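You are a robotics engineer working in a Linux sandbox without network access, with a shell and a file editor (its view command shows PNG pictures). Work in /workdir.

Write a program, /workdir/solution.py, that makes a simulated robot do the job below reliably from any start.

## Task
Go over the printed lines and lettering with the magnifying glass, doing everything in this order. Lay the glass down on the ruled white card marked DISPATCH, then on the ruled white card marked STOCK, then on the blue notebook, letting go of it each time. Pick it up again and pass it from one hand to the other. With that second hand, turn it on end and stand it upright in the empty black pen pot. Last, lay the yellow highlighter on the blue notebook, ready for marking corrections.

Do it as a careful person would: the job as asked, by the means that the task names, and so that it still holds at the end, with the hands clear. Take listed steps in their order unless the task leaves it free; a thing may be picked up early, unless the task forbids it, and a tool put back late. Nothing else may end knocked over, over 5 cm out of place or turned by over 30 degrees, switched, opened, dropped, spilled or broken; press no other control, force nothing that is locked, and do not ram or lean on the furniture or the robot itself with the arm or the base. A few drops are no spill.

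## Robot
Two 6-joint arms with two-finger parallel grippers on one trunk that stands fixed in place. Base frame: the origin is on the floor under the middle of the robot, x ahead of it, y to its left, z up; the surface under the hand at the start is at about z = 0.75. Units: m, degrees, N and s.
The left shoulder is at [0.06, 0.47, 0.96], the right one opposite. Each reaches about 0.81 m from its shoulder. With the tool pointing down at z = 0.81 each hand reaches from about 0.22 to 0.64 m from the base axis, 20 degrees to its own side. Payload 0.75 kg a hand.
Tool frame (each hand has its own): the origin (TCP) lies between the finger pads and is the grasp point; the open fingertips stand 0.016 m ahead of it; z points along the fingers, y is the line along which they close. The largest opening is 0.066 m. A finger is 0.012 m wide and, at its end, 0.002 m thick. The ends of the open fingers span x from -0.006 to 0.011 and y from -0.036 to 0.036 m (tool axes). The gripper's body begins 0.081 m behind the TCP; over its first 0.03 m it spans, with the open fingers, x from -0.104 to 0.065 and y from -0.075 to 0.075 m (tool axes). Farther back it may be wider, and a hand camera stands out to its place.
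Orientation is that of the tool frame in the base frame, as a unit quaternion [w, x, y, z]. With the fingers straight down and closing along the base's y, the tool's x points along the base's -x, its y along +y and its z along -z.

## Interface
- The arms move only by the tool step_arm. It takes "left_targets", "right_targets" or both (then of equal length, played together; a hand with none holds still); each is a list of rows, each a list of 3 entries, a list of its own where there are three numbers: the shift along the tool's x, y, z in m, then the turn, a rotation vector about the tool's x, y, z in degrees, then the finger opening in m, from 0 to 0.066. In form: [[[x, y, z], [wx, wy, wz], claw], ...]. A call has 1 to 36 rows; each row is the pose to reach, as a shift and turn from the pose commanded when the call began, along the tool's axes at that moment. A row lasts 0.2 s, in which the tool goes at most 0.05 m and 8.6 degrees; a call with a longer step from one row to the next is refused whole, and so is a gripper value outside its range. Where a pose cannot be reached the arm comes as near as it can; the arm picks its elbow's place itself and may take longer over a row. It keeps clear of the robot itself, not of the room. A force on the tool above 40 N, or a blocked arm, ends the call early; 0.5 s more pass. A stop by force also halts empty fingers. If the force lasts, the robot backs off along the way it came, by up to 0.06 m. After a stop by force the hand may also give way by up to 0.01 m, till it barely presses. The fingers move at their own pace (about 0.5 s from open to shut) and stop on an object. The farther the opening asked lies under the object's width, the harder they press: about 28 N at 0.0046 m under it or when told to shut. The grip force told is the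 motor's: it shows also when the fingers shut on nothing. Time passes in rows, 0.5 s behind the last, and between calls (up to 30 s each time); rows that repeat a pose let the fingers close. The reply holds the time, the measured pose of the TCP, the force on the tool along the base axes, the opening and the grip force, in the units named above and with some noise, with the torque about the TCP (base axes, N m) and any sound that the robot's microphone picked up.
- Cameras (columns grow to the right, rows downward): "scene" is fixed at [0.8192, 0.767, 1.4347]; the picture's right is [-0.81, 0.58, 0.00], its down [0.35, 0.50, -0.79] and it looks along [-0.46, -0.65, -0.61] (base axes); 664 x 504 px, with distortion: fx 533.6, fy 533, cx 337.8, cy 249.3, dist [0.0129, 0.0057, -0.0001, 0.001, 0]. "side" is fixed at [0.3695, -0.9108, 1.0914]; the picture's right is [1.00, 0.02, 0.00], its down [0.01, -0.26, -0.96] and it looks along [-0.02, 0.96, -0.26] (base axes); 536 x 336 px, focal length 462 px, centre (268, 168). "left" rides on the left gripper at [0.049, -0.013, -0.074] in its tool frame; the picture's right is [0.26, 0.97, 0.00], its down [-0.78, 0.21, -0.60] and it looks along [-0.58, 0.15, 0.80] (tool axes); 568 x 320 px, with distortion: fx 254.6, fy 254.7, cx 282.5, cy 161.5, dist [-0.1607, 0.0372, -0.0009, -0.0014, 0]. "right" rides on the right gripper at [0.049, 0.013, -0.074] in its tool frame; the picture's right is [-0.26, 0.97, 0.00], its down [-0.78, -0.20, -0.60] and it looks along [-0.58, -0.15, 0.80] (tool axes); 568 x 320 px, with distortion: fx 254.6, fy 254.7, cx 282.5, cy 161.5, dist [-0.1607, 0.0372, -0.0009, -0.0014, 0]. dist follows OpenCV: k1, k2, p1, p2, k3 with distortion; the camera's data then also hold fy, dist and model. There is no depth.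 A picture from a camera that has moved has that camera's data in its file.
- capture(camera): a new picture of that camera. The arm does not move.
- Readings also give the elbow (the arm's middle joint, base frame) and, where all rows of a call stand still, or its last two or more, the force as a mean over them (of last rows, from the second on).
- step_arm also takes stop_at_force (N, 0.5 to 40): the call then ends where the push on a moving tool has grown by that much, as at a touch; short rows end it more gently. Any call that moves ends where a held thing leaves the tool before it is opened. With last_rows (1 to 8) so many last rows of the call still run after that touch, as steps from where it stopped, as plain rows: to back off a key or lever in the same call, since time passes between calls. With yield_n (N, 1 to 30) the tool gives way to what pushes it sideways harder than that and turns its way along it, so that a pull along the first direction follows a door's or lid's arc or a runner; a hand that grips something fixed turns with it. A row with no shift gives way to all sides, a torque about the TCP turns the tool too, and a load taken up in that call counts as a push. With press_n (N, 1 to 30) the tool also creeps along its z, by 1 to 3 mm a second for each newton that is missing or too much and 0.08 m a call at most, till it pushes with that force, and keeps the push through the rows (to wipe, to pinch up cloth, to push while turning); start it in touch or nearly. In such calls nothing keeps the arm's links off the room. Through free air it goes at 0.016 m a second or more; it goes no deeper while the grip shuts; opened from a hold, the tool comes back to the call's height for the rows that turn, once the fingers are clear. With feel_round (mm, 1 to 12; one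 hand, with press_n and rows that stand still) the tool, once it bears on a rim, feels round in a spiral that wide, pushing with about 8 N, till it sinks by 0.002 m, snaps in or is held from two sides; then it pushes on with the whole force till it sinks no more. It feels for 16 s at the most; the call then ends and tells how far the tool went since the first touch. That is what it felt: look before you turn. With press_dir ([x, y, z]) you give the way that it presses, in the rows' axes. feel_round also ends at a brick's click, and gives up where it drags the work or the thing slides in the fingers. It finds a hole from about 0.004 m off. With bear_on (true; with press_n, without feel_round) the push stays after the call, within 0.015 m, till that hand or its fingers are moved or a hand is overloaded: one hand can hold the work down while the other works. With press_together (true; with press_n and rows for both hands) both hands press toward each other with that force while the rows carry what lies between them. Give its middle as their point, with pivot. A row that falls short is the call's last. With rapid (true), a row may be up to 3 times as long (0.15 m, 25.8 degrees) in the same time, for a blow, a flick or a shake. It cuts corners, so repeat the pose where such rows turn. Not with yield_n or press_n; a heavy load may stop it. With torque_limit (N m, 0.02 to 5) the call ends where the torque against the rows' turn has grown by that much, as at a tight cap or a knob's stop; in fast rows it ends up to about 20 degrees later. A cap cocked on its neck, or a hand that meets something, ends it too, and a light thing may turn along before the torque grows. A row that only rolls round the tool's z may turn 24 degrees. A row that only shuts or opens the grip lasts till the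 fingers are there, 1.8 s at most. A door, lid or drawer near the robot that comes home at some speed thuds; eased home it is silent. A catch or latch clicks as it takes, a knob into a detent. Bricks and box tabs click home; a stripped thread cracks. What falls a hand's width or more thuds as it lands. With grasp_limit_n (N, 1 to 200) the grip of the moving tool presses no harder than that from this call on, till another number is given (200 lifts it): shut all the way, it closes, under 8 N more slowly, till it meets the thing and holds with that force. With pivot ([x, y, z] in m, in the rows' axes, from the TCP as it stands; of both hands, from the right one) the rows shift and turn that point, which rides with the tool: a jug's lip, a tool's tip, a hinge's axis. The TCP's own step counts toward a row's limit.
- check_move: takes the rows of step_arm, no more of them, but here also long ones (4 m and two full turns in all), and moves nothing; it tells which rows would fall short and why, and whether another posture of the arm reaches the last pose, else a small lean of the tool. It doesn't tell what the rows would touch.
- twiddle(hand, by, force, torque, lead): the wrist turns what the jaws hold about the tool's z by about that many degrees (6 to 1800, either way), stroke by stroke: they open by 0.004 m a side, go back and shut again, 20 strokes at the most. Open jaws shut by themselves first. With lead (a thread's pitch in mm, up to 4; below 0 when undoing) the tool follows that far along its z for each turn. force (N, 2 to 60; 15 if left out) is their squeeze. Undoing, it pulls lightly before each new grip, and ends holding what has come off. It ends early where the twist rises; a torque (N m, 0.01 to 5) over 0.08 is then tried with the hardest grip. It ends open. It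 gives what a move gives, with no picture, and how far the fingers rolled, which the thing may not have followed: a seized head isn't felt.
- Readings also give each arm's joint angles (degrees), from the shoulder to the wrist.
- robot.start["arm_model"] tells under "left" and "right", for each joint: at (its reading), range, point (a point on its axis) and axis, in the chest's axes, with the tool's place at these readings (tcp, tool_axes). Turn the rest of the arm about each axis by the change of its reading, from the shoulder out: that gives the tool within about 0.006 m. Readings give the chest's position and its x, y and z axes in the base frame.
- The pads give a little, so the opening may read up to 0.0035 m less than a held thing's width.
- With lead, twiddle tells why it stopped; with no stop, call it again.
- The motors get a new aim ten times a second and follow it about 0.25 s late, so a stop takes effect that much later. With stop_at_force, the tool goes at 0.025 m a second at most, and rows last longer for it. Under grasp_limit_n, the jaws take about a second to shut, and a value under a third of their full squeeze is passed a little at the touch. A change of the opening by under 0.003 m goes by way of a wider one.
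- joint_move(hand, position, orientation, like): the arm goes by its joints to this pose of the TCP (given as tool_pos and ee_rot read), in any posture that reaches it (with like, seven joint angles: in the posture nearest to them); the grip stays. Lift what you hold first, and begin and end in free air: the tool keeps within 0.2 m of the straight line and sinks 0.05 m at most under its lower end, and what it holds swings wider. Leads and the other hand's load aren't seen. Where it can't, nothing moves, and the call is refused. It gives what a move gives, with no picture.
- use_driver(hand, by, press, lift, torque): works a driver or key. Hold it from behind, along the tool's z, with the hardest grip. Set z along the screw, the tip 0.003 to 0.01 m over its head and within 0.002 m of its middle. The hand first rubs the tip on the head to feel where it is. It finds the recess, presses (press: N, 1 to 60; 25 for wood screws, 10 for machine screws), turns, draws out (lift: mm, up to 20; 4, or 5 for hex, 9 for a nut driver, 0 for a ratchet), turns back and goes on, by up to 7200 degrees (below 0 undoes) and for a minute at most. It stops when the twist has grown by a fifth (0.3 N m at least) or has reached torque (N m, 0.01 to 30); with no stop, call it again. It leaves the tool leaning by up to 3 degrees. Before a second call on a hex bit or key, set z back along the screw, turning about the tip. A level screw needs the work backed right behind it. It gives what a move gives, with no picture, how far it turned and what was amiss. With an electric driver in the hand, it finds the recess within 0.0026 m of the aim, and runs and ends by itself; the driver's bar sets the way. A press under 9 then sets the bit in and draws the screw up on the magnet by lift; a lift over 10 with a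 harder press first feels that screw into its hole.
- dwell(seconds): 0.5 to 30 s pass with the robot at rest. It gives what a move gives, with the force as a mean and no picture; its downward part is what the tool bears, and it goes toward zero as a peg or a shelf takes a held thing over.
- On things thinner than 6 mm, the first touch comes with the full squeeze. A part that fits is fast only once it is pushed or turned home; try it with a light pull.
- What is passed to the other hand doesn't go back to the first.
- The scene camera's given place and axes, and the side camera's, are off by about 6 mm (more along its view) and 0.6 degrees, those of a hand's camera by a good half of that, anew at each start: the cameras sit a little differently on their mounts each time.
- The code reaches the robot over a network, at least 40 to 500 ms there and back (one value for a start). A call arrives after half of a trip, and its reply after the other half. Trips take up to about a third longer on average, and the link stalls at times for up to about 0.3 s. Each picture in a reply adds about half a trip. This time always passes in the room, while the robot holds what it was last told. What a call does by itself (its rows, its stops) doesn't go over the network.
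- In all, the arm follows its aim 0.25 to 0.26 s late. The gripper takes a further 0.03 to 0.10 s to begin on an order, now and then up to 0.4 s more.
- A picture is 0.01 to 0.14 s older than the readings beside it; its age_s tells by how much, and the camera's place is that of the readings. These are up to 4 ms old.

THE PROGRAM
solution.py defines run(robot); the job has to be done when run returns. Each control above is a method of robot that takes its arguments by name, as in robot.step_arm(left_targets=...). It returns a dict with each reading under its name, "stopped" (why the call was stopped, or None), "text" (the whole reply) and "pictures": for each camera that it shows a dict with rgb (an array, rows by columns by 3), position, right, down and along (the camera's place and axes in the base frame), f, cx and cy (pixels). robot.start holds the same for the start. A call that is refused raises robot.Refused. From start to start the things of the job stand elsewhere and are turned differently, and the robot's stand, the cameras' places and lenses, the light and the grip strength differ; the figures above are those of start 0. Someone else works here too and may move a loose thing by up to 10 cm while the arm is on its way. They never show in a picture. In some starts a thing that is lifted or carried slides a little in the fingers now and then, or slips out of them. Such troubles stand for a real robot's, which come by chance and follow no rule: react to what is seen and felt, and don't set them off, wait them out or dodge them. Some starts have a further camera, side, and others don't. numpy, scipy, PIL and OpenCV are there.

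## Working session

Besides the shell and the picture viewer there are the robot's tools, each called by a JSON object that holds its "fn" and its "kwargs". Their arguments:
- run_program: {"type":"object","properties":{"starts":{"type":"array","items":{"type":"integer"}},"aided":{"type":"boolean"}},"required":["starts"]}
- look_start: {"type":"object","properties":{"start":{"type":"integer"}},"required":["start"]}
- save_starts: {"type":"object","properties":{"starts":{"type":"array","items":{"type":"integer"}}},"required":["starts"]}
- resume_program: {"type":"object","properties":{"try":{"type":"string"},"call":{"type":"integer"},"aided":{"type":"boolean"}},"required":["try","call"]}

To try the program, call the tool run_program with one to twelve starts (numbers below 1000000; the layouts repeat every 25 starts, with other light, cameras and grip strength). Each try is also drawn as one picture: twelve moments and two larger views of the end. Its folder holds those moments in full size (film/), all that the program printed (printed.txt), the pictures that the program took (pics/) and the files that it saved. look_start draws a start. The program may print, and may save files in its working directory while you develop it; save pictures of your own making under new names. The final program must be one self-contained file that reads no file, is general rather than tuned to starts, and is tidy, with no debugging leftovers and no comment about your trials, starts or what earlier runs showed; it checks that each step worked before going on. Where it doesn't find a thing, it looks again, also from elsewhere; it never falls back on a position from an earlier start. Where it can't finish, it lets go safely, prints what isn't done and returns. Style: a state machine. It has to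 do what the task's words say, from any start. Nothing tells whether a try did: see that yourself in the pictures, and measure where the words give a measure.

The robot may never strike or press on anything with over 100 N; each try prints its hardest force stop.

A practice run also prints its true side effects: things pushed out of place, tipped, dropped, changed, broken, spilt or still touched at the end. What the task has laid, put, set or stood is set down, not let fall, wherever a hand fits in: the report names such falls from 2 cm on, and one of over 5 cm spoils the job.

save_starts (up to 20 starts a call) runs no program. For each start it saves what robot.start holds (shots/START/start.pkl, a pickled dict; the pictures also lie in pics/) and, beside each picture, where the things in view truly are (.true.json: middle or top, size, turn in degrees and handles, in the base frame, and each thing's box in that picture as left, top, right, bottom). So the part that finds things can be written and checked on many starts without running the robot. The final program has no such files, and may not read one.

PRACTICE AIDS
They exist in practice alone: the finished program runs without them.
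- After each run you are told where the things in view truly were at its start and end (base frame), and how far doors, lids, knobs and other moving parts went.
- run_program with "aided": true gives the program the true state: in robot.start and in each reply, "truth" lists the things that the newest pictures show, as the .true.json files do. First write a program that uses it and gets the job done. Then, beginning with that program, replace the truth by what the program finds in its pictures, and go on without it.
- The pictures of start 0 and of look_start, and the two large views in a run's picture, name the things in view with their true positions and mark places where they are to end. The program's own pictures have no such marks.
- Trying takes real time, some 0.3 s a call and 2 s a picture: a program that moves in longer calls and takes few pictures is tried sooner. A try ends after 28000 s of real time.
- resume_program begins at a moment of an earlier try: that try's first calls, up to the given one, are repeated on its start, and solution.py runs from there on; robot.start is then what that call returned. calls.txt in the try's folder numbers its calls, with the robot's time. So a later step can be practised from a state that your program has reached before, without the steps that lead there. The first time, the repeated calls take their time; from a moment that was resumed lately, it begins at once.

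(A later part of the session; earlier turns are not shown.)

View /workdir/view/a.png

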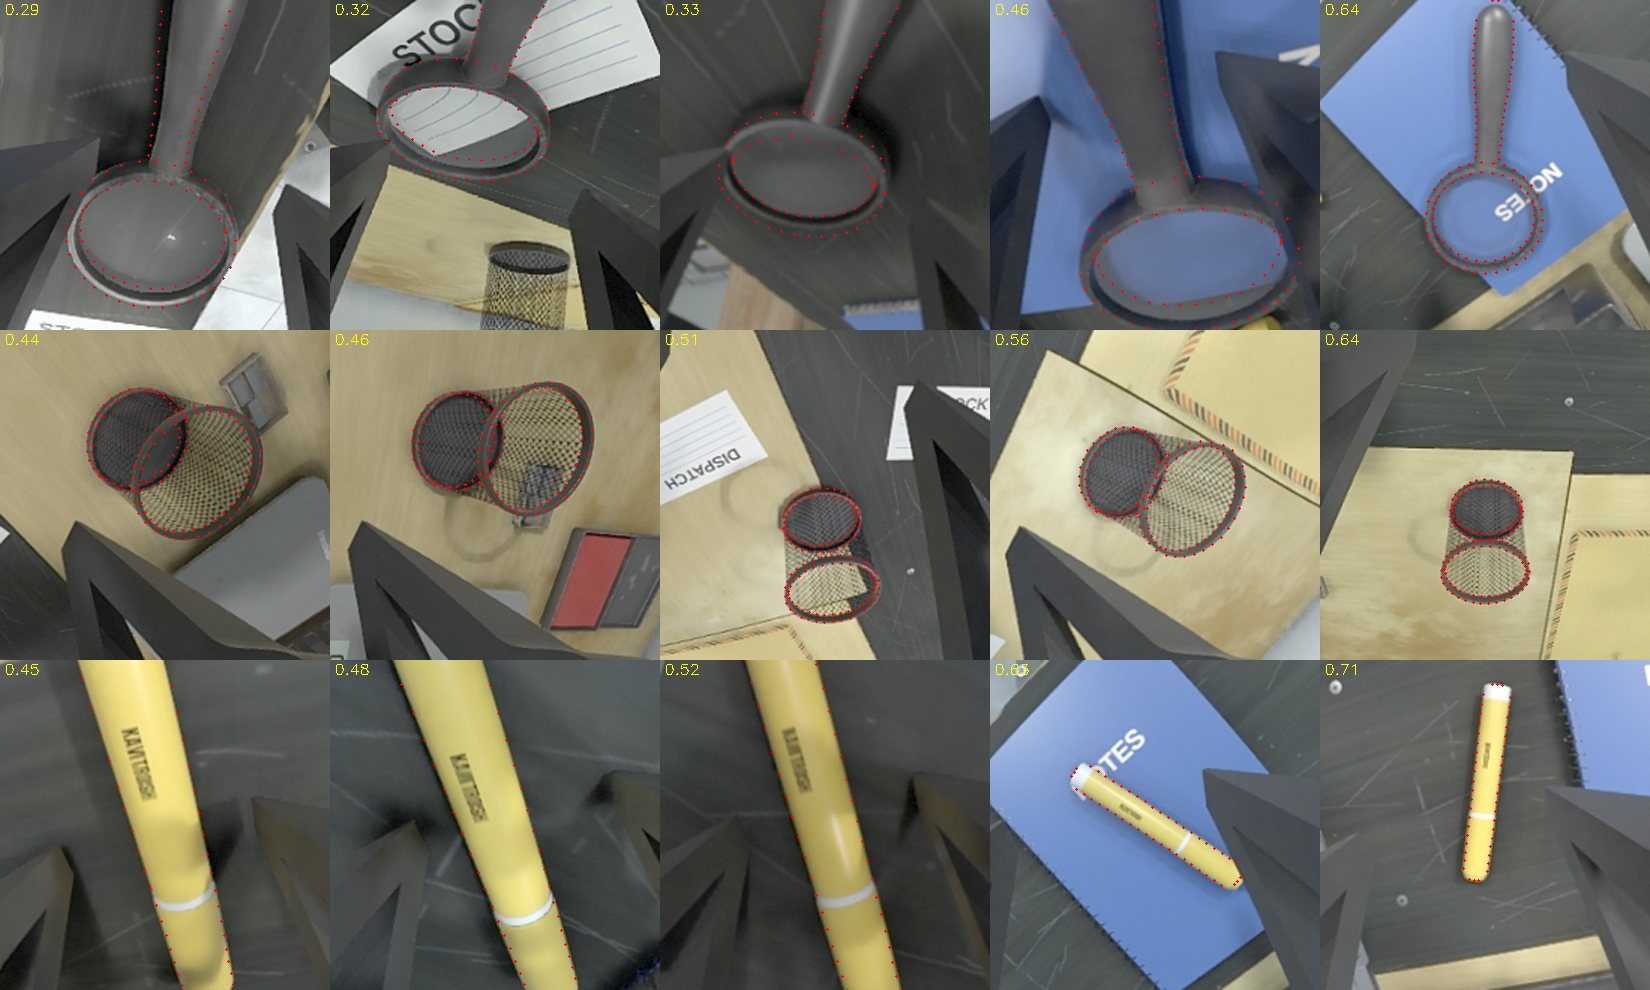

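```bash
cd /workdir; ls; ls parts dev; wc -l parts/*.py dev/*.py; cat dev/build.sh
```

```text
dev
parts
pics
runs
shots
solution.py
start0
view
dev:
__pycache__
arm0.py
build.sh
dims.py
fing.py
fit0.py
fit1.py
geo.py
magview.py
main.py
off.py
pnp.py
rv.py
t1.py
tplan.py
truth.py
wrap.py

parts:
10_base.py
20_view.py
30_calib.py
40_arm.py
45_shape.py
50_desk.py
60_plan.py
70_job.py
   173 parts/10_base.py
   259 parts/20_view.py
   152 parts/30_calib.py
   154 parts/40_arm.py
    89 parts/45_shape.py
    26 parts/50_desk.py
   246 parts/60_plan.py
   267 parts/70_job.py
    81 dev/arm0.py
    33 dev/dims.py
    24 dev/fing.py
    21 dev/fit0.py
    35 dev/fit1.py
    26 dev/geo.py
    19 dev/magview.py
  1366 dev/main.py
    14 dev/off.py
    55 dev/pnp.py
    37 dev/rv.py
    11 dev/t1.py
    21 dev/tplan.py
     8 dev/truth.py
   100 dev/wrap.py
  3217 total
#!/bin/sh
cat /workdir/parts/*.py > /workdir/dev/main.py
```

```bash
cd /workdir; cat parts/10_base.py parts/20_view.py
```

```text
"""Go over two cards and a notebook with a magnifying glass, stand it in the pen pot, lay out the highlighter.

The arms' readings are some degrees off, so the program first calibrates both arms and the scene camera on the
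cards and the notebook, whose sizes it knows.  The job itself is a state machine (class Job): every state looks
before it moves, looks again afterwards, and names the state that is to follow.
"""
import itertools
import math
from collections import namedtuple

import cv2
import numpy as np
from scipy.spatial.transform import Rotation

TABLE = 0.75
DESK = (0.14, 0.86, -0.52, 0.62)        # x and y range in which things are looked for
SHELF_FRONT, SHELF_TOP = 0.21, 0.89     # the robot's own stand
FULL_OPENING = 0.066
FINGERTIP = 0.016                       # how far the fingertips stand ahead of the TCP

CARD_SIZE = (0.127, 0.076)
BOOK_SIZE, BOOK_HEIGHT = (0.210, 0.148), 0.0125
POT_RADIUS, POT_HEIGHT, POT_FLOOR = 0.04, 0.098, 0.004
MARKER_LENGTH, MARKER_RADIUS = 0.122, 0.0085

# The glass's frame: origin in its middle, x from the handle to the lens, z along the lens's normal.
GLASS_HALF, GLASS_HEIGHT = 0.095, 0.009
RING_AT, RING_OUTER, RING_INNER, RING_HALF = 0.0535, 0.0415, 0.0375, 0.006
HANDLE_AT = (-0.095, -0.090, -0.078, -0.050, -0.020, 0.000, 0.012)
HANDLE_HALF = (0.003, 0.009, 0.0125, 0.012, 0.0095, 0.0078, 0.0075)


# ---------------------------------------------------------------------------------------------------- geometry

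def pose(rotation=None, position=(0, 0, 0)):
    result = np.eye(4)
    if rotation is not None:
        result[:3, :3] = rotation
    result[:3, 3] = position
    return result


def inverse(frame):
    return pose(frame[:3, :3].T, -frame[:3, :3].T @ frame[:3, 3])


def squared(frame):
    """The frame with its axes made exactly square to each other."""
    u, _, vt = np.linalg.svd(frame[:3, :3])
    return pose(u @ vt, frame[:3, 3])


def apply(frame, points):
    return np.asarray(points, float) @ frame[:3, :3].T + frame[:3, 3]


def shifted(frame, shift):
    return pose(frame[:3, :3], frame[:3, 3] + shift)


def raised(frame, height):
    return shifted(frame, (0, 0, height))


def backed(frame, distance):
    """The tool drawn back along its own axis."""
    return shifted(frame, -distance * frame[:3, 2])


def turn(vector):
    return cv2.Rodrigues(np.array(vector, float))[0]


def turn_vector(rotation):
    return Rotation.from_matrix(rotation).as_rotvec()


def turn_y(angle):
    c, s = math.cos(angle), math.sin(angle)
    return np.array([[c, 0, s], [0, 1, 0], [-s, 0, c]])


def turn_z(angle):
    c, s = math.cos(angle), math.sin(angle)
    return np.array([[c, -s, 0], [s, c, 0], [0, 0, 1]])


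def pointing(heading, lean=0.0):
    """Tool orientation with the fingers down and leaning toward the heading, which the hand camera faces."""
    return turn_z(heading) @ turn_y(math.pi - lean)


def lying(x, y, yaw, z):
    return pose(turn_z(yaw), (x, y, z))


def yaw_of(frame):
    return math.atan2(frame[1, 0], frame[0, 0])


def wrapped(angle, period=2 * math.pi):
    return (angle + period / 2) % period - period / 2


def apart(a, b):
    """Level distance between two frames."""
    return math.hypot(a[0, 3] - b[0, 3], a[1, 3] - b[1, 3])


def unit(vectors):
    return vectors / (np.linalg.norm(vectors, axis=-1, keepdims=True) + 1e-12)


def grid(*axes):
    return np.array(list(itertools.product(*axes)), float)


JOINTS = [0, 1, 3, 4, 5, 6]             # the third of the seven joint readings is a dummy


class Kinematics:
    """Waist, shoulder, elbow and a spherical wrist, measured off the arm model."""

    def __init__(self, start, side):
        model = start["arm_model"][side]
        chest = np.array(start["chest position"])
        points = np.array(model["point"]) + chest
        at = np.radians(model["at"])
        self.limits = np.radians(model["range"])[JOINTS]
        self.sense = math.copysign(1, model["axis"][0][2])
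        self.shoulder = points[1]
        rise = turn_z(self.sense * at[0]).T @ (points[3] - points[1])
        self.upper = np.linalg.norm(rise)
        self.crook = math.atan2(rise[0], rise[2]) - at[1]
        self.fore = np.linalg.norm(points[5] - points[3])
        self.hand = np.linalg.norm(model["tcp"] + chest - points[5])

    def chain(self, q):
        """Elbow, wrist and tool frame."""
        waist = turn_z(self.sense * q[0])
        elbow = self.shoulder + self.upper * (waist @ turn_y(q[1] + self.crook))[:, 2]
        forearm = waist @ turn_y(q[1] + q[2])
        wrist = elbow + self.fore * forearm[:, 2]
        tool = forearm @ turn_z(self.sense * q[3]) @ turn_y(q[4]) @ turn_z(self.sense * q[5])
        return elbow, wrist, pose(tool, wrist + self.hand * tool[:, 2])

    def forward(self, q):
        return self.chain(q)[2]

    def solve(self, tool, bend=1):
        """Joint angles with the wrist bent down (1) or up (-1), and the reach left over (below 0: it falls short)."""
        to_wrist = tool[:3, 3] - self.hand * tool[:3, 2] - self.shoulder
        span = math.sqrt(to_wrist @ to_wrist)
        a, b = self.upper, self.fore
        spare = a + b - 0.006 - span
        span = min(max(span, 0.1), a + b - 0.006)
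        waist = math.atan2(to_wrist[1], to_wrist[0])
        upper = (math.atan2(math.hypot(to_wrist[0], to_wrist[1]), to_wrist[2])
                 - math.acos((a * a + span * span - b * b) / (2 * a * span)))
        fore = upper + math.pi - math.acos((a * a + b * b - span * span) / (2 * a * b))
        m = (turn_z(waist) @ turn_y(fore)).T @ tool[:3, :3]
        q = np.array([self.sense * waist, upper - self.crook, fore - upper + self.crook,
                      self.sense * math.atan2(bend * m[1, 2], bend * m[0, 2]),
                      bend * math.acos(min(1.0, max(-1.0, m[2, 2]))),
                      self.sense * math.atan2(bend * m[2, 1], -bend * m[2, 0])])
        return q, spare

    def margin(self, q):
        """Angle to the nearest joint limit."""
        return min((q - self.limits[:, 0]).min(), (self.limits[:, 1] - q).min())

    def bearing(self, point):
        return math.atan2(point[1] - self.shoulder[1], point[0] - self.shoulder[0])


# ---------------------------------------------------------------------------------------------------- pictures

def finger_corners(opening):
    """Corners of a wedge round each finger, in the tool frame."""
    levels = ((0.017, (-0.007, 0.012), (0.0, 0.004)), (-0.03, (-0.017, 0.018), (0.001, 0.03)),
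              (-0.055, (-0.022, 0.023), (0.002, 0.05)))
    return [np.array([(x, side * (opening / 2 + y), z) for z, xs, ys in levels for x in xs for y in ys])
            for side in (1, -1)]


def link_corners(a, b, radius):
    cube = grid((-radius, radius), (-radius, radius), (-radius, radius))
    return np.vstack([a + cube, b + cube])


def arm_hulls(arm):
    """Convex lumps that together cover an arm."""
    elbow, wrist, tool = arm.kin.chain(arm.joints)
    parts = finger_corners(arm.opening) + [grid((-0.04, 0.04), (-0.08, 0.08), (-0.125, -0.06)),
                                           grid((-0.115, -0.03), (-0.03, 0.03), (-0.14, -0.06))]
    return [apply(tool, part) for part in parts] + [
        link_corners(apply(tool, (0, 0, -0.13)), wrist, 0.033), link_corners(wrist, elbow, 0.033),
        link_corners(elbow, arm.kin.shoulder, 0.033)]


SHELF_HULL = grid((-0.15, SHELF_FRONT), (-0.6, 0.6), (0.82, 0.87))


class Sheet:
    """A level raster over part of the desk: rows run along x, columns along y."""

    def __init__(self, bounds, step):
        self.step = step
        self.origin = np.array([bounds[0], bounds[2]])
        self.xy = np.stack(np.meshgrid(np.arange(bounds[0], bounds[1], step), np.arange(bounds[2], bounds[3], step),
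                                       indexing="ij"), -1)

    @classmethod
    def about(cls, frame, radius, step):
        x, y = frame[:2, 3]
        return cls((x - radius, x + radius, y - radius, y + radius), step)

    def at(self, z):
        return np.dstack([self.xy, np.full(self.xy.shape[:2], z)])

    def read(self, raster, points):
        cells = np.rint((points[..., :2] - self.origin) / self.step).astype(int)
        return raster[np.clip(cells[..., 0], 0, raster.shape[0] - 1), np.clip(cells[..., 1], 0, raster.shape[1] - 1)]

    def stencil(self, radius, yaw=0.0):
        """Coordinates along and across the yaw, for the cells of a square kernel."""
        n = int(radius / self.step) + 1
        x, y = np.mgrid[-n:n + 1, -n:n + 1] * self.step
        return x * math.cos(yaw) + y * math.sin(yaw), y * math.cos(yaw) - x * math.sin(yaw)


def correlate(raster, kernel):
    return cv2.filter2D(raster.astype(np.float32), -1, kernel.astype(np.float32), borderType=cv2.BORDER_CONSTANT)


def peaks(sheet, score, count, spacing):
    """The cells of the best scores, at least that far from each other."""
    score = score.copy()
    for _ in range(count):
        cell = np.unravel_index(np.argmax(score), score.shape)
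        yield cell
        score[np.linalg.norm(sheet.xy - sheet.xy[cell], axis=-1) < spacing] = -np.inf


class View:
    """One picture, with the camera's place and a mask of what the robot itself hides."""

    def __init__(self, camera, picture, arms):
        self.camera = camera
        self.rgb = np.asarray(picture["rgb"], np.float32)
        axes = np.array([picture["right"], picture["down"], picture["along"]], float).T
        self.frame = self.given = squared(pose(axes, picture["position"]))
        self.lens = np.array([[picture["f"], 0, picture["cx"]],
                              [0, picture.get("fy", picture["f"]), picture["cy"]], [0, 0, 1.0]])
        self.dist = np.array(picture.get("dist", np.zeros(5)), float)
        self.arm = arms.get(camera)
        self.reading = self.arm.reading.copy() if self.arm else None
        self.fingers = []
        if self.arm:
            to_camera = inverse(self.given) @ self.arm.kin.forward(self.reading)
            self.fingers = [apply(to_camera, part) for part in finger_corners(self.arm.opening)]
        self.hulls = [SHELF_HULL] + [hull for arm in arms.values() if arm is not self.arm for hull in arm_hulls(arm)]
        self.clear = None
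        self.grains = {}
        self.landmarks = set()

    def settle(self, frame, mount):
        """Take the calibrated place of the camera, and redraw the mask."""
        self.frame = frame
        hidden = np.zeros(self.rgb.shape[:2], np.uint8)
        for hull in ([apply(inverse(mount), part) for part in self.fingers]
                     + [apply(inverse(frame), hull) for hull in self.hulls]):
            if hull[:, 2].max() < 0.02:
                continue
            flat = (hull[:, :2] / np.maximum(hull[:, 2:], 0.005)).astype(np.float32)
            rim = cv2.convexHull(flat)[:, 0]
            rim = np.concatenate([np.linspace(a, b, 40) for a, b in zip(rim, np.roll(rim, -1, 0))])
            rim /= np.maximum(1.0, np.linalg.norm(rim, axis=1, keepdims=True) / 2.0)
            cv2.fillPoly(hidden, [self.distort(rim).round().astype(np.int32)], 1)
        hidden[:2] = hidden[-2:] = hidden[:, :2] = hidden[:, -2:] = 1
        self.clear = 1.0 - cv2.dilate(hidden, np.ones((5, 5), np.uint8)).astype(np.float32)
        self.grains = {}

    @property
    def eye(self):
        return self.frame[:3, 3]

    def distort(self, flat):
        x, y = flat[..., 0], flat[..., 1]
        k1, k2, p1, p2, k3 = self.dist
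        r2 = x * x + y * y
        gain = 1 + r2 * (k1 + r2 * (k2 + r2 * k3))
        return np.stack([self.lens[0, 0] * (x * gain + 2 * p1 * x * y + p2 * (r2 + 2 * x * x)) + self.lens[0, 2],
                         self.lens[1, 1] * (y * gain + p1 * (r2 + 2 * y * y) + 2 * p2 * x * y) + self.lens[1, 2]], -1)

    def pixels(self, points):
        local = (points - self.eye) @ self.frame[:3, :3]
        return self.distort(np.clip(local[..., :2] / np.maximum(local[..., 2:], 1e-3), -3, 3))

    def rays(self, pixels):
        """Directions in the camera's frame."""
        flat = cv2.undistortPointsIter(np.array(pixels, float).reshape(-1, 1, 2), self.lens, self.dist, None, None,
                                       (cv2.TERM_CRITERIA_COUNT, 30, 0))[:, 0]
        return np.c_[flat, np.ones(len(flat))]

    def sample(self, image, pixels):
        pixels = pixels.astype(np.float32)
        return cv2.remap(image, pixels[..., 0], pixels[..., 1], cv2.INTER_LINEAR, borderMode=cv2.BORDER_CONSTANT)

    def look(self, image, points):
        """The image's values at a 2-D array of points, and which of them are in plain view."""
        pixels = self.pixels(points)
        return self.sample(image, pixels), self.sample(self.clear, pixels) > 0.99

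    def sees(self, points):
        return float(self.look(self.clear, np.reshape(points, (1, -1, 3)))[1].mean())

    def grain(self, blur):
        """The edges' direction as a doubled angle, of length near 1 on any clear edge, beside the mask."""
        level = int(np.clip(round(2 * math.log2(blur / 0.7)), 0, 7))
        if not self.grains:
            image = cv2.GaussianBlur(np.sqrt(self.rgb + 8), (0, 0), 0.8)
            x, y = (cv2.Sobel(image, cv2.CV_32F, *order) for order in ((1, 0), (0, 1)))
            strength = (x * x + y * y).sum(2)
            noise = np.percentile(strength[self.clear > 0], 30) if self.clear.any() else 1.0
            scale = self.clear / (cv2.dilate(strength, np.ones((3, 3), np.uint8)) + 8 * noise + 0.1)
            self.grains[0] = np.dstack([(x * x - y * y).sum(2) * scale, 2 * (x * y).sum(2) * scale, self.clear])
        if level not in self.grains:
            sigma = 0.7 * 2 ** (level / 2)
            self.grains[level] = cv2.GaussianBlur(self.grains[0], (0, 0), sigma)
            self.grains[level][..., :2] *= math.hypot(1, sigma / 2)
        return self.grains[level]

    def whiteness(self):
        """Near 1 on white card and near 0 on wood, the dark board and coloured things."""
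        low = self.rgb.min(2)
        smooth = cv2.GaussianBlur(low, (0, 0), 2)
        nearby = cv2.blur(cv2.dilate(smooth, np.ones((51, 51), np.uint8)), (31, 31))
        return low / np.maximum(nearby, max(0.6 * smooth.max(), 70.0))

    def blueness(self):
        r, _, b = np.moveaxis(self.rgb, 2, 0)
        return (b - 1.15 * r) / 50

    def yellowness(self):
        r, g, b = np.moveaxis(self.rgb, 2, 0)
        return (np.minimum(r, 1.15 * g) - b) / (r + 30)


# ---------------------------------------------------------------------------------------------------- flat things

def rectangle_points(frame, size, count=7):
    return apply(frame, grid(np.linspace(-0.5, 0.5, count) * size[0], np.linspace(-0.5, 0.5, count) * size[1], (0,)))


def match_rectangles(sheet, colour, seen, size, count, border=0.016):
    """Rectangles of that size which have the colour while their surroundings have not: (score, x, y, yaw)."""
    yaws = np.radians(np.arange(0, 180, 7.5))
    scores = []
    for yaw in yaws:
        u, v = sheet.stencil(math.hypot(*size) / 2 + 1.5 * border, yaw)
        outside = np.maximum(np.abs(u) - size[0] / 2, np.abs(v) - size[1] / 2)
        inner, outer = outside < -0.001, (outside > 0.003) & (outside < 0.003 + border)
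        scores.append(correlate((colour - 0.3) * seen, inner / inner.sum()) / 0.7
                      - correlate(colour * seen, outer / outer.sum()))
    best, which = np.max(scores, 0), np.argmax(scores, 0)
    return [(float(best[cell]), *sheet.xy[cell], yaws[which[cell]])
            for cell in peaks(sheet, best, count, 0.9 * size[1] + 0.01)]


Edge = namedtuple("Edge", "rays normal half pixel")


def trace_edges(view, image, frame, size, reach, step):
    """The straight stretches of a bright rectangle's outline near the given frame, two points for each side."""
    image = cv2.GaussianBlur(image, (0, 0), 0.6)
    offsets = np.arange(-reach, reach, 0.0003)
    edges = []
    for normal in np.array([(1.0, 0, 0), (0, 1.0, 0), (-1.0, 0, 0), (0, -1.0, 0)]):
        tangent = np.cross((0, 0, 1), normal)
        half, length = abs(normal[:2] @ size) / 2, abs(tangent[:2] @ size)
        along = np.linspace(-0.43, 0.43, 28) * length
        values, seen = view.look(image, apply(frame, along[:, None, None] * tangent + (half + offsets)[:, None] * normal))
        ends = view.pixels(apply(frame, half * normal + np.array([0 * normal, 0.001 * normal, 0.001 * tangent])))
        (ax, ay), (bx, by) = ends[1] - ends[0], unit(ends[2] - ends[0])
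        pixel = 0.001 / max(abs(ax * by - ay * bx), 0.05)
        gap = int(np.clip(1.5 * pixel / 0.0003, 2, len(offsets) // 4))
        drop = (values[:, :-2 * gap] - values[:, 2 * gap:]) * (seen[:, :-2 * gap] & seen[:, 2 * gap:])
        weight = np.maximum(drop - 0.6 * drop.max(1, keepdims=True), 0) + 1e-9
        weight *= np.abs(np.arange(drop.shape[1]) - drop.argmax(1)[:, None]) <= 2 * gap
        across = weight @ offsets[gap:-gap] / weight.sum(1)
        good = (drop.max(1) > step) & (np.abs(across) < reach - 1.5 * gap * 0.0003)
        along, across = along[good], across[good]
        lines = [np.abs(across - across[i] - slope * (along - along[i])) < max(0.5 * pixel, 0.0003)
                 for i, j in itertools.combinations(range(len(along)), 2) if j - i >= 5
                 for slope in [(across[j] - across[i]) / (along[j] - along[i])] if abs(slope) < 0.16]
        on_line = max(lines, key=np.sum, default=np.zeros(0, bool))
        if on_line.sum() < 10:
            continue
        along, line = along[on_line], np.polyfit(along[on_line], across[on_line], 1)
        at = along.mean() + along.std() * np.array([-1.0, 1.0])
        points = apply(frame, at[:, None] * tangent + (half + np.polyval(line, at))[:, None] * normal)
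        edges.append(Edge(view.rays(view.pixels(points)), normal[:2], half, pixel))
    return edges


def edge_errors(edges, camera, place, z):
    """How many pixels the traced edges lie outside those of a rectangle at place (x, y, yaw)."""
    errors = []
    for edge in edges:
        rays = edge.rays @ camera[:3, :3].T
        points = camera[:2, 3] + rays[:, :2] * (z - camera[2, 3]) / rays[:, 2:]
        errors.append(((points - place[:2]) @ turn_z(place[2])[:2, :2] @ edge.normal - edge.half) / edge.pixel)
    return np.concatenate(errors)


def read_card(view, frame):
    """'dispatch' or 'stock' by the length of the printed word, or None if it can't be made out."""
    u, v = np.meshgrid(np.arange(-0.058, 0.0585, 0.001), np.arange(-0.034, 0.0345, 0.001), indexing="ij")
    grey, seen = view.look(view.rgb.mean(2), apply(frame, np.dstack([u, v, 0 * u])))
    paper = cv2.blur(cv2.morphologyEx(grey, cv2.MORPH_CLOSE, np.ones((21, 21), np.uint8)), (9, 9))
    ink = 1 - grey / np.maximum(paper, 1)
    bands = [(side * v > 0.013) & (side * v < 0.029) for side in (1, -1)]
    word, blank = sorted(bands, key=lambda band: -ink[band].mean())
    if not seen[word].all() or (seen & (grey < 0.5 * np.median(grey[seen])) & (np.abs(v) < 0.008)).mean() > 0.004:
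        return None
    ground = ink[blank & seen].mean() if (blank & seen).any() else 0.03
    middle = ink[word & (np.abs(u) < 0.028)].mean() - ground
    ends = [(ink[word & (np.abs(side * u - 0.0405) < 0.0035)].mean() - ground) / max(middle, 0.01) for side in (1, -1)]
    if middle < 0.05:
        return None
    return "dispatch" if min(ends) > 0.5 else "stock" if max(ends) < 0.25 else None
```

```bash
cd /workdir; cat parts/30_calib.py parts/40_arm.py
```

```text
# ---------------------------------------------------------------------------------------------------- calibration

class Calibration:
    """A Kalman filter over the joints' offsets, the cameras' mounts and the places of the cards and the notebook.

    For each camera it holds the mount's turn and shift, how far its blur widens bright things, and for a hand's
    camera the offsets of the six joints.
    """

    SIZES = {"dispatch": CARD_SIZE, "stock": CARD_SIZE, "notebook": BOOK_SIZE}
    TOPS = {"dispatch": 0.0003, "stock": 0.0003, "notebook": BOOK_HEIGHT}
    UNKNOWN_PLACE = (0.05, 0.05, 0.3)

    def __init__(self):
        hand = [0.006] * 3 + [0.003] * 3 + [0.3] + [0.012, 0.008, 0.008, 0.045, 0.045, 0.045]
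        spreads = {"left": hand, "right": hand, "scene": [0.01] * 3 + [0.008] * 3 + [0.3], "table": [0.002],
                   "jitter": [0.0006] * 3 + [0.0003] * 3, **{name: self.UNKNOWN_PLACE for name in self.SIZES}}
        ends = np.cumsum([len(spread) for spread in spreads.values()])
        self.slots = {name: np.arange(end - len(spread), end) for (name, spread), end in zip(spreads.items(), ends)}
        self.spreads = spreads
        self.mean = np.zeros(ends[-1])
        self.cov = np.diag(np.concatenate(list(spreads.values())) ** 2)
        self.known = set()

    @property
    def table(self):
        return TABLE + self.mean[self.slots["table"][0]]

    def offsets(self, side):
        return self.mean[self.slots[side][7:]]

    def doubt(self, camera):
        """Roughly how far the camera's idea of a place on the desk may still be off."""
        slots = self.slots[camera]
        angles = np.sqrt(np.diag(self.cov))[slots[10:12] if camera != "scene" else slots[:3]]
        return float(angles.max()) * (0.5 if camera != "scene" else 2.0)

    def frame(self, name):
        return lying(*self.mean[self.slots[name]], self.table + self.TOPS[name]) if name in self.known else None

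    def mount(self, camera, state):
        values = state[self.slots[camera]]
        return pose(turn(values[:3]), values[3:6])

    def camera_frame(self, view, state):
        frame = view.given @ self.mount(view.camera, state)
        if view.arm:
            kin, offsets = view.arm.kin, state[self.slots[view.camera][7:]]
            frame = kin.forward(view.reading + offsets) @ inverse(kin.forward(view.reading)) @ frame
        return frame

    def place(self, view):
        view.settle(self.camera_frame(view, self.mean), self.mount(view.camera, self.mean))

    def forgetting(self, name, value):
        """Mean and covariance with all that was known of one entry thrown away."""
        mean, cov, slots = self.mean.copy(), self.cov.copy(), self.slots[name]
        mean[slots] = value
        cov[slots, :] = cov[:, slots] = 0
        cov[slots, slots] = np.square(self.spreads[name])
        return mean, cov

    def weigh(self, view, name, edges, mean, cov):
        """The filter's update with one rectangle's edges, and how surprising they were."""
        def errors(state):
            camera = self.camera_frame(view, state) @ self.mount("jitter", state)
            z = TABLE + state[self.slots["table"][0]] + self.TOPS[name]
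            return edge_errors(edges, camera, state[self.slots[name]], z) - state[self.slots[view.camera][6]]

        active = np.concatenate([self.slots[key] for key in (view.camera, "table", "jitter", name)])
        noise = np.repeat([0.2 ** 2 + ((0.0008 if name == "notebook" else 0.00015) / edge.pixel) ** 2
                           for edge in edges], 2)
        state = mean
        for _ in range(3):
            now = errors(state)
            slopes = np.zeros((len(now), len(mean)))
            for index in active:
                slopes[:, index] = (errors(state + 1e-5 * (np.arange(len(mean)) == index)) - now) / 1e-5
            surprise = slopes @ (state - mean) - now
            trust = np.linalg.inv(slopes @ cov @ slopes.T + np.diag(noise))
            gain = cov @ slopes.T @ trust
            state = mean + gain @ surprise
        cov = cov - gain @ slopes @ cov
        return state, (cov + cov.T) / 2, float(surprise @ trust @ surprise)

    def absorb(self, view, name, guess, edges):
        """Learn from a sighting; a rectangle that isn't where it was is taken to have been moved."""
        moved = None
        if len(edges) >= 3 or (len(edges) == 2 and abs(edges[0].normal @ edges[1].normal) < 0.5):
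            moved = self.weigh(view, name, edges, *self.forgetting(name, guess))
        result = moved
        if name in self.known and edges:
            stayed = self.weigh(view, name, edges, self.mean, self.cov)
            if stayed[2] < (moved[2] if moved else 0) + 25:
                result = stayed
        if result is None or result[2] > 40:
            return False
        self.mean, self.cov = result[:2]
        self.known.add(name)
        return True

    def learn(self, view):
        """Find the cards and the notebook in a picture and learn from them; returns the names of those seen."""
        self.mean, self.cov = self.forgetting("jitter", 0)
        self.place(view)
        sheet = Sheet(DESK, 0.004)
        white, blue = view.whiteness(), view.blueness()
        found = []
        for kind, image, low, high, count in (("stock", white, 0.55, 0.8, 2), ("notebook", blue, 0.15, 0.45, 1)):
            z = self.table + self.TOPS[kind]
            colour, seen = view.look(np.clip((image - low) / (high - low), 0, 1), sheet.at(z))
            for score, x, y, yaw in match_rectangles(sheet, colour, seen, self.SIZES[kind], count):
                if score > 0.3:
                    found.append((score, kind, image, lying(x, y, yaw, z), view.frame))
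        names = set()
        for _, kind, image, frame, camera in sorted(found, key=lambda item: -item[0]):
            view.frame = camera
            frame, edges = self.outline(view, image, frame, kind)
            name = kind if kind == "notebook" else self.which_card(view, frame, edges, names)
            if name is None or name in names:
                continue
            if name in self.known and abs(wrapped(yaw_of(frame) - yaw_of(self.frame(name)))) > math.pi / 2:
                frame = frame @ pose(turn_z(math.pi))
                edges = [edge._replace(normal=-edge.normal) for edge in edges]
            if self.absorb(view, name, (*frame[:2, 3], yaw_of(frame)), edges):
                names.add(name)
        self.place(view)
        return names

    def outline(self, view, image, frame, kind):
        """Shift a roughly matched rectangle onto its edges."""
        place, z = np.array([*frame[:2, 3], yaw_of(frame)]), frame[2, 3]
        edges = []
        for reach in (0.02, 0.011):
            edges = trace_edges(view, image, lying(*place, z), np.array(self.SIZES[kind]), reach, 0.17)
            if not edges:
                break
            now = edge_errors(edges, view.frame, place, z)
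            slopes = np.array([edge_errors(edges, view.frame, place + nudge, z) - now for nudge in 1e-5 * np.eye(3)]).T / 1e-5
            place = place - np.linalg.solve(slopes.T @ slopes + np.diag([1e3, 1e3, 10.0]), slopes.T @ now)
        return lying(*place, z), edges

    def which_card(self, view, frame, edges, taken):
        """By its place if a card was known to lie there, else by its lettering."""
        near = min(((apart(frame, self.frame(name)), name) for name in ("dispatch", "stock")
                    if name in self.known and name not in taken), default=(1.0, None))
        if near[0] < 0.012 + 2 * self.doubt(view.camera):
            return near[1]
        word = read_card(view, frame) if len(edges) >= 3 else None
        return word or (near[1] if near[0] < 0.12 and len(edges) >= 3 and {"dispatch", "stock"} <= self.known else None)


# ---------------------------------------------------------------------------------------------------- arms

class Setback(Exception):
    """A step did not work; the job goes on by way of its recovery state."""


Load = namedtuple("Load", "name frame")     # what a hand holds, and its frame in the tool's


class Arm:
    """One arm, moved in true poses: the calibrated offsets and the lag of the soft joints are allowed for."""

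    def __init__(self, robot, side, calibration):
        self.robot, self.side, self.calibration = robot, side, calibration
        self.kin = Kinematics(robot.start, side)
        self.note(robot.start)
        self.command = self.measured
        self.in_step = False                # whether self.command is known to be what the robot was told
        self.claw = FULL_OPENING
        self.load = None

    def note(self, reply):
        w, x, y, z = reply[self.side + "_ee_rot"]
        self.measured = pose(Rotation.from_quat((x, y, z, w)).as_matrix(), reply[self.side + "_tool_pos"])
        self.reading = np.radians(reply[self.side + "_joint angles"])[JOINTS]
        self.opening = reply[self.side + "_grip_width"]

    @property
    def joints(self):
        return self.reading + self.calibration.offsets(self.side)

    @property
    def tool(self):
        return self.kin.forward(self.joints) @ inverse(self.kin.forward(self.reading)) @ self.measured

    @property
    def bend(self):
        return 1 if self.reading[4] >= 0 else -1

    def posture(self, tool, bend=1):
        """The joint readings at which the tool truly has that pose, and the reach left over."""
        q, spare = self.kin.solve(tool, bend)
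        return q - self.calibration.offsets(self.side), spare

    def send(self, poses):
        """Play commanded poses, and check that the tool got there and still holds its load."""
        for first in range(0, len(poses), 20):
            before, lag = self.command, self.command[:3, 3] - self.measured[:3, 3]
            steps = [inverse(before) @ frame for frame in poses[first:first + 20]]
            rows = [[step[:3, 3].tolist(), np.degrees(turn_vector(step[:3, :3])).tolist(), self.claw] for step in steps]
            reply = self.robot.step_arm(**{self.side + "_targets": rows})
            self.note(reply)
            self.command = squared(before @ steps[-1])
            distance, angle = gap(self.command, self.measured)
            failure = reply["stopped"] or ("it fell short" if distance > 0.05 or angle > 0.2 else None)
            if failure:
                self.command, self.in_step = shifted(self.measured, lag), False
            if self.load and self.opening < 0.003:
                name, self.load = self.load.name, None
                raise Setback(f"the {name} slipped out of the {self.side} hand")
            if failure:
                raise Setback(f"the {self.side} arm did not get there: {failure}")

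    def resync(self):
        """In free air, give the robot an absolute pose, from which the rows count again."""
        if not self.in_step:
            x, y, z, w = Rotation.from_matrix(self.measured[:3, :3]).as_quat()
            self.command = self.measured
            self.note(self.robot.joint_move(hand=self.side, position=self.command[:3, 3].tolist(),
                                            orientation=[w, x, y, z],
                                            like=np.degrees(np.insert(self.reading, 2, 0)).tolist()))
            self.in_step = True

    def swing(self, goal):
        """Go to a posture along a straight line in the joints."""
        self.resync()
        start = self.reading if abs(self.reading[4]) < 0.2 else self.kin.solve(self.command, self.bend)[0]
        start = self.reading + wrapped(start - self.reading)
        fine = [self.command] + [self.kin.forward(q) for q in np.linspace(start, goal, 25)[1:]]
        pace = (0.026, 0.10) if self.load else (0.04, 0.125)
        self.send(paced(fine, *pace))

    def reach(self, target, pace=0.015):
        """Go straight to a true pose near by, commanding as far beyond it as the tool now lags."""
        nominal = self.kin.forward(self.posture(target, self.bend)[0])
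        goal = pose(self.command[:3, :3] @ self.measured[:3, :3].T @ nominal[:3, :3],
                    nominal[:3, 3] + self.command[:3, 3] - self.measured[:3, 3])
        self.send(paced([self.command, goal], pace, 0.07))

    def settle(self, target, tolerance=0.002):
        for _ in range(4):
            distance, angle = gap(self.tool, target)
            if distance < tolerance and angle < 0.02:
                break
            self.reach(target)

    def rise(self, z):
        for _ in range(2):
            tool = self.tool
            if tool[2, 3] < z - 0.008:
                self.reach(within_reach(self.kin, raised(tool, z - tool[2, 3]), self.bend))

    def lower(self, target):
        """Come down on a pose in short steps; returns how far above it the tool came to rest.

        The joints are soft, so a touch shows as a command that sinks while the tool stays, and it presses lightly.
        """
        free = 0.012                    # how far the command may lie under the tool when nothing is touched
        for _ in range(24):
            above = self.tool[2, 3] - target[2, 3]
            if above < 0.0008:
                break
            step = min(0.016, above - 0.005) if above > 0.009 else above
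            self.reach(raised(target, above - step), 0.006)
            sunk = above - (self.tool[2, 3] - target[2, 3])
            under = self.measured[2, 3] - self.command[2, 3]
            if sunk > 0.8 * step and step > 0.004:
                free = under
            elif sunk < 0.3 * step and under > free + 0.005:
                self.send([raised(self.command, under - free + 0.001)])
                break
        return self.tool[2, 3] - target[2, 3]

    def set_claw(self, opening, rows=3):
        """Move the fingers evenly, with the tool at rest."""
        openings, self.claw = np.linspace(self.opening, opening, rows + 1)[1:], opening
        still = [[[0, 0, 0], [0, 0, 0], float(np.clip(value, 0, FULL_OPENING))] for value in (*openings, opening)]
        self.note(self.robot.step_arm(**{self.side + "_targets": still}))


def gap(a, b):
    """Distance and angle between two poses."""
    return np.linalg.norm(a[:3, 3] - b[:3, 3]), np.linalg.norm(turn_vector(a[:3, :3].T @ b[:3, :3]))


def paced(poses, distance, angle):
    """Evenly spaced poses along a path, no farther from each other than that distance and angle."""
    lengths = [max(d / distance, a / angle, 1e-6) for d, a in map(gap, poses, poses[1:])]
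    marks = np.r_[0, np.cumsum(lengths)]
    result = []
    for at in np.interp(np.linspace(0, marks[-1], math.ceil(marks[-1]) + 1)[1:], marks, np.arange(len(marks))):
        index = min(int(at), len(poses) - 2)
        step = inverse(poses[index]) @ poses[index + 1]
        result.append(poses[index] @ pose(turn((at - index) * turn_vector(step[:3, :3])), (at - index) * step[:3, 3]))
    return result


def within_reach(kin, tool, bend):
    """The pose, drawn in toward the shoulder if the arm would have to stretch fully."""
    spare = kin.solve(tool, bend)[1]
    inward = unit((kin.shoulder - tool[:3, 3]) * (1, 1, 0))
    return shifted(tool, 1.2 * max(0.008 - spare, 0) * inward)
```

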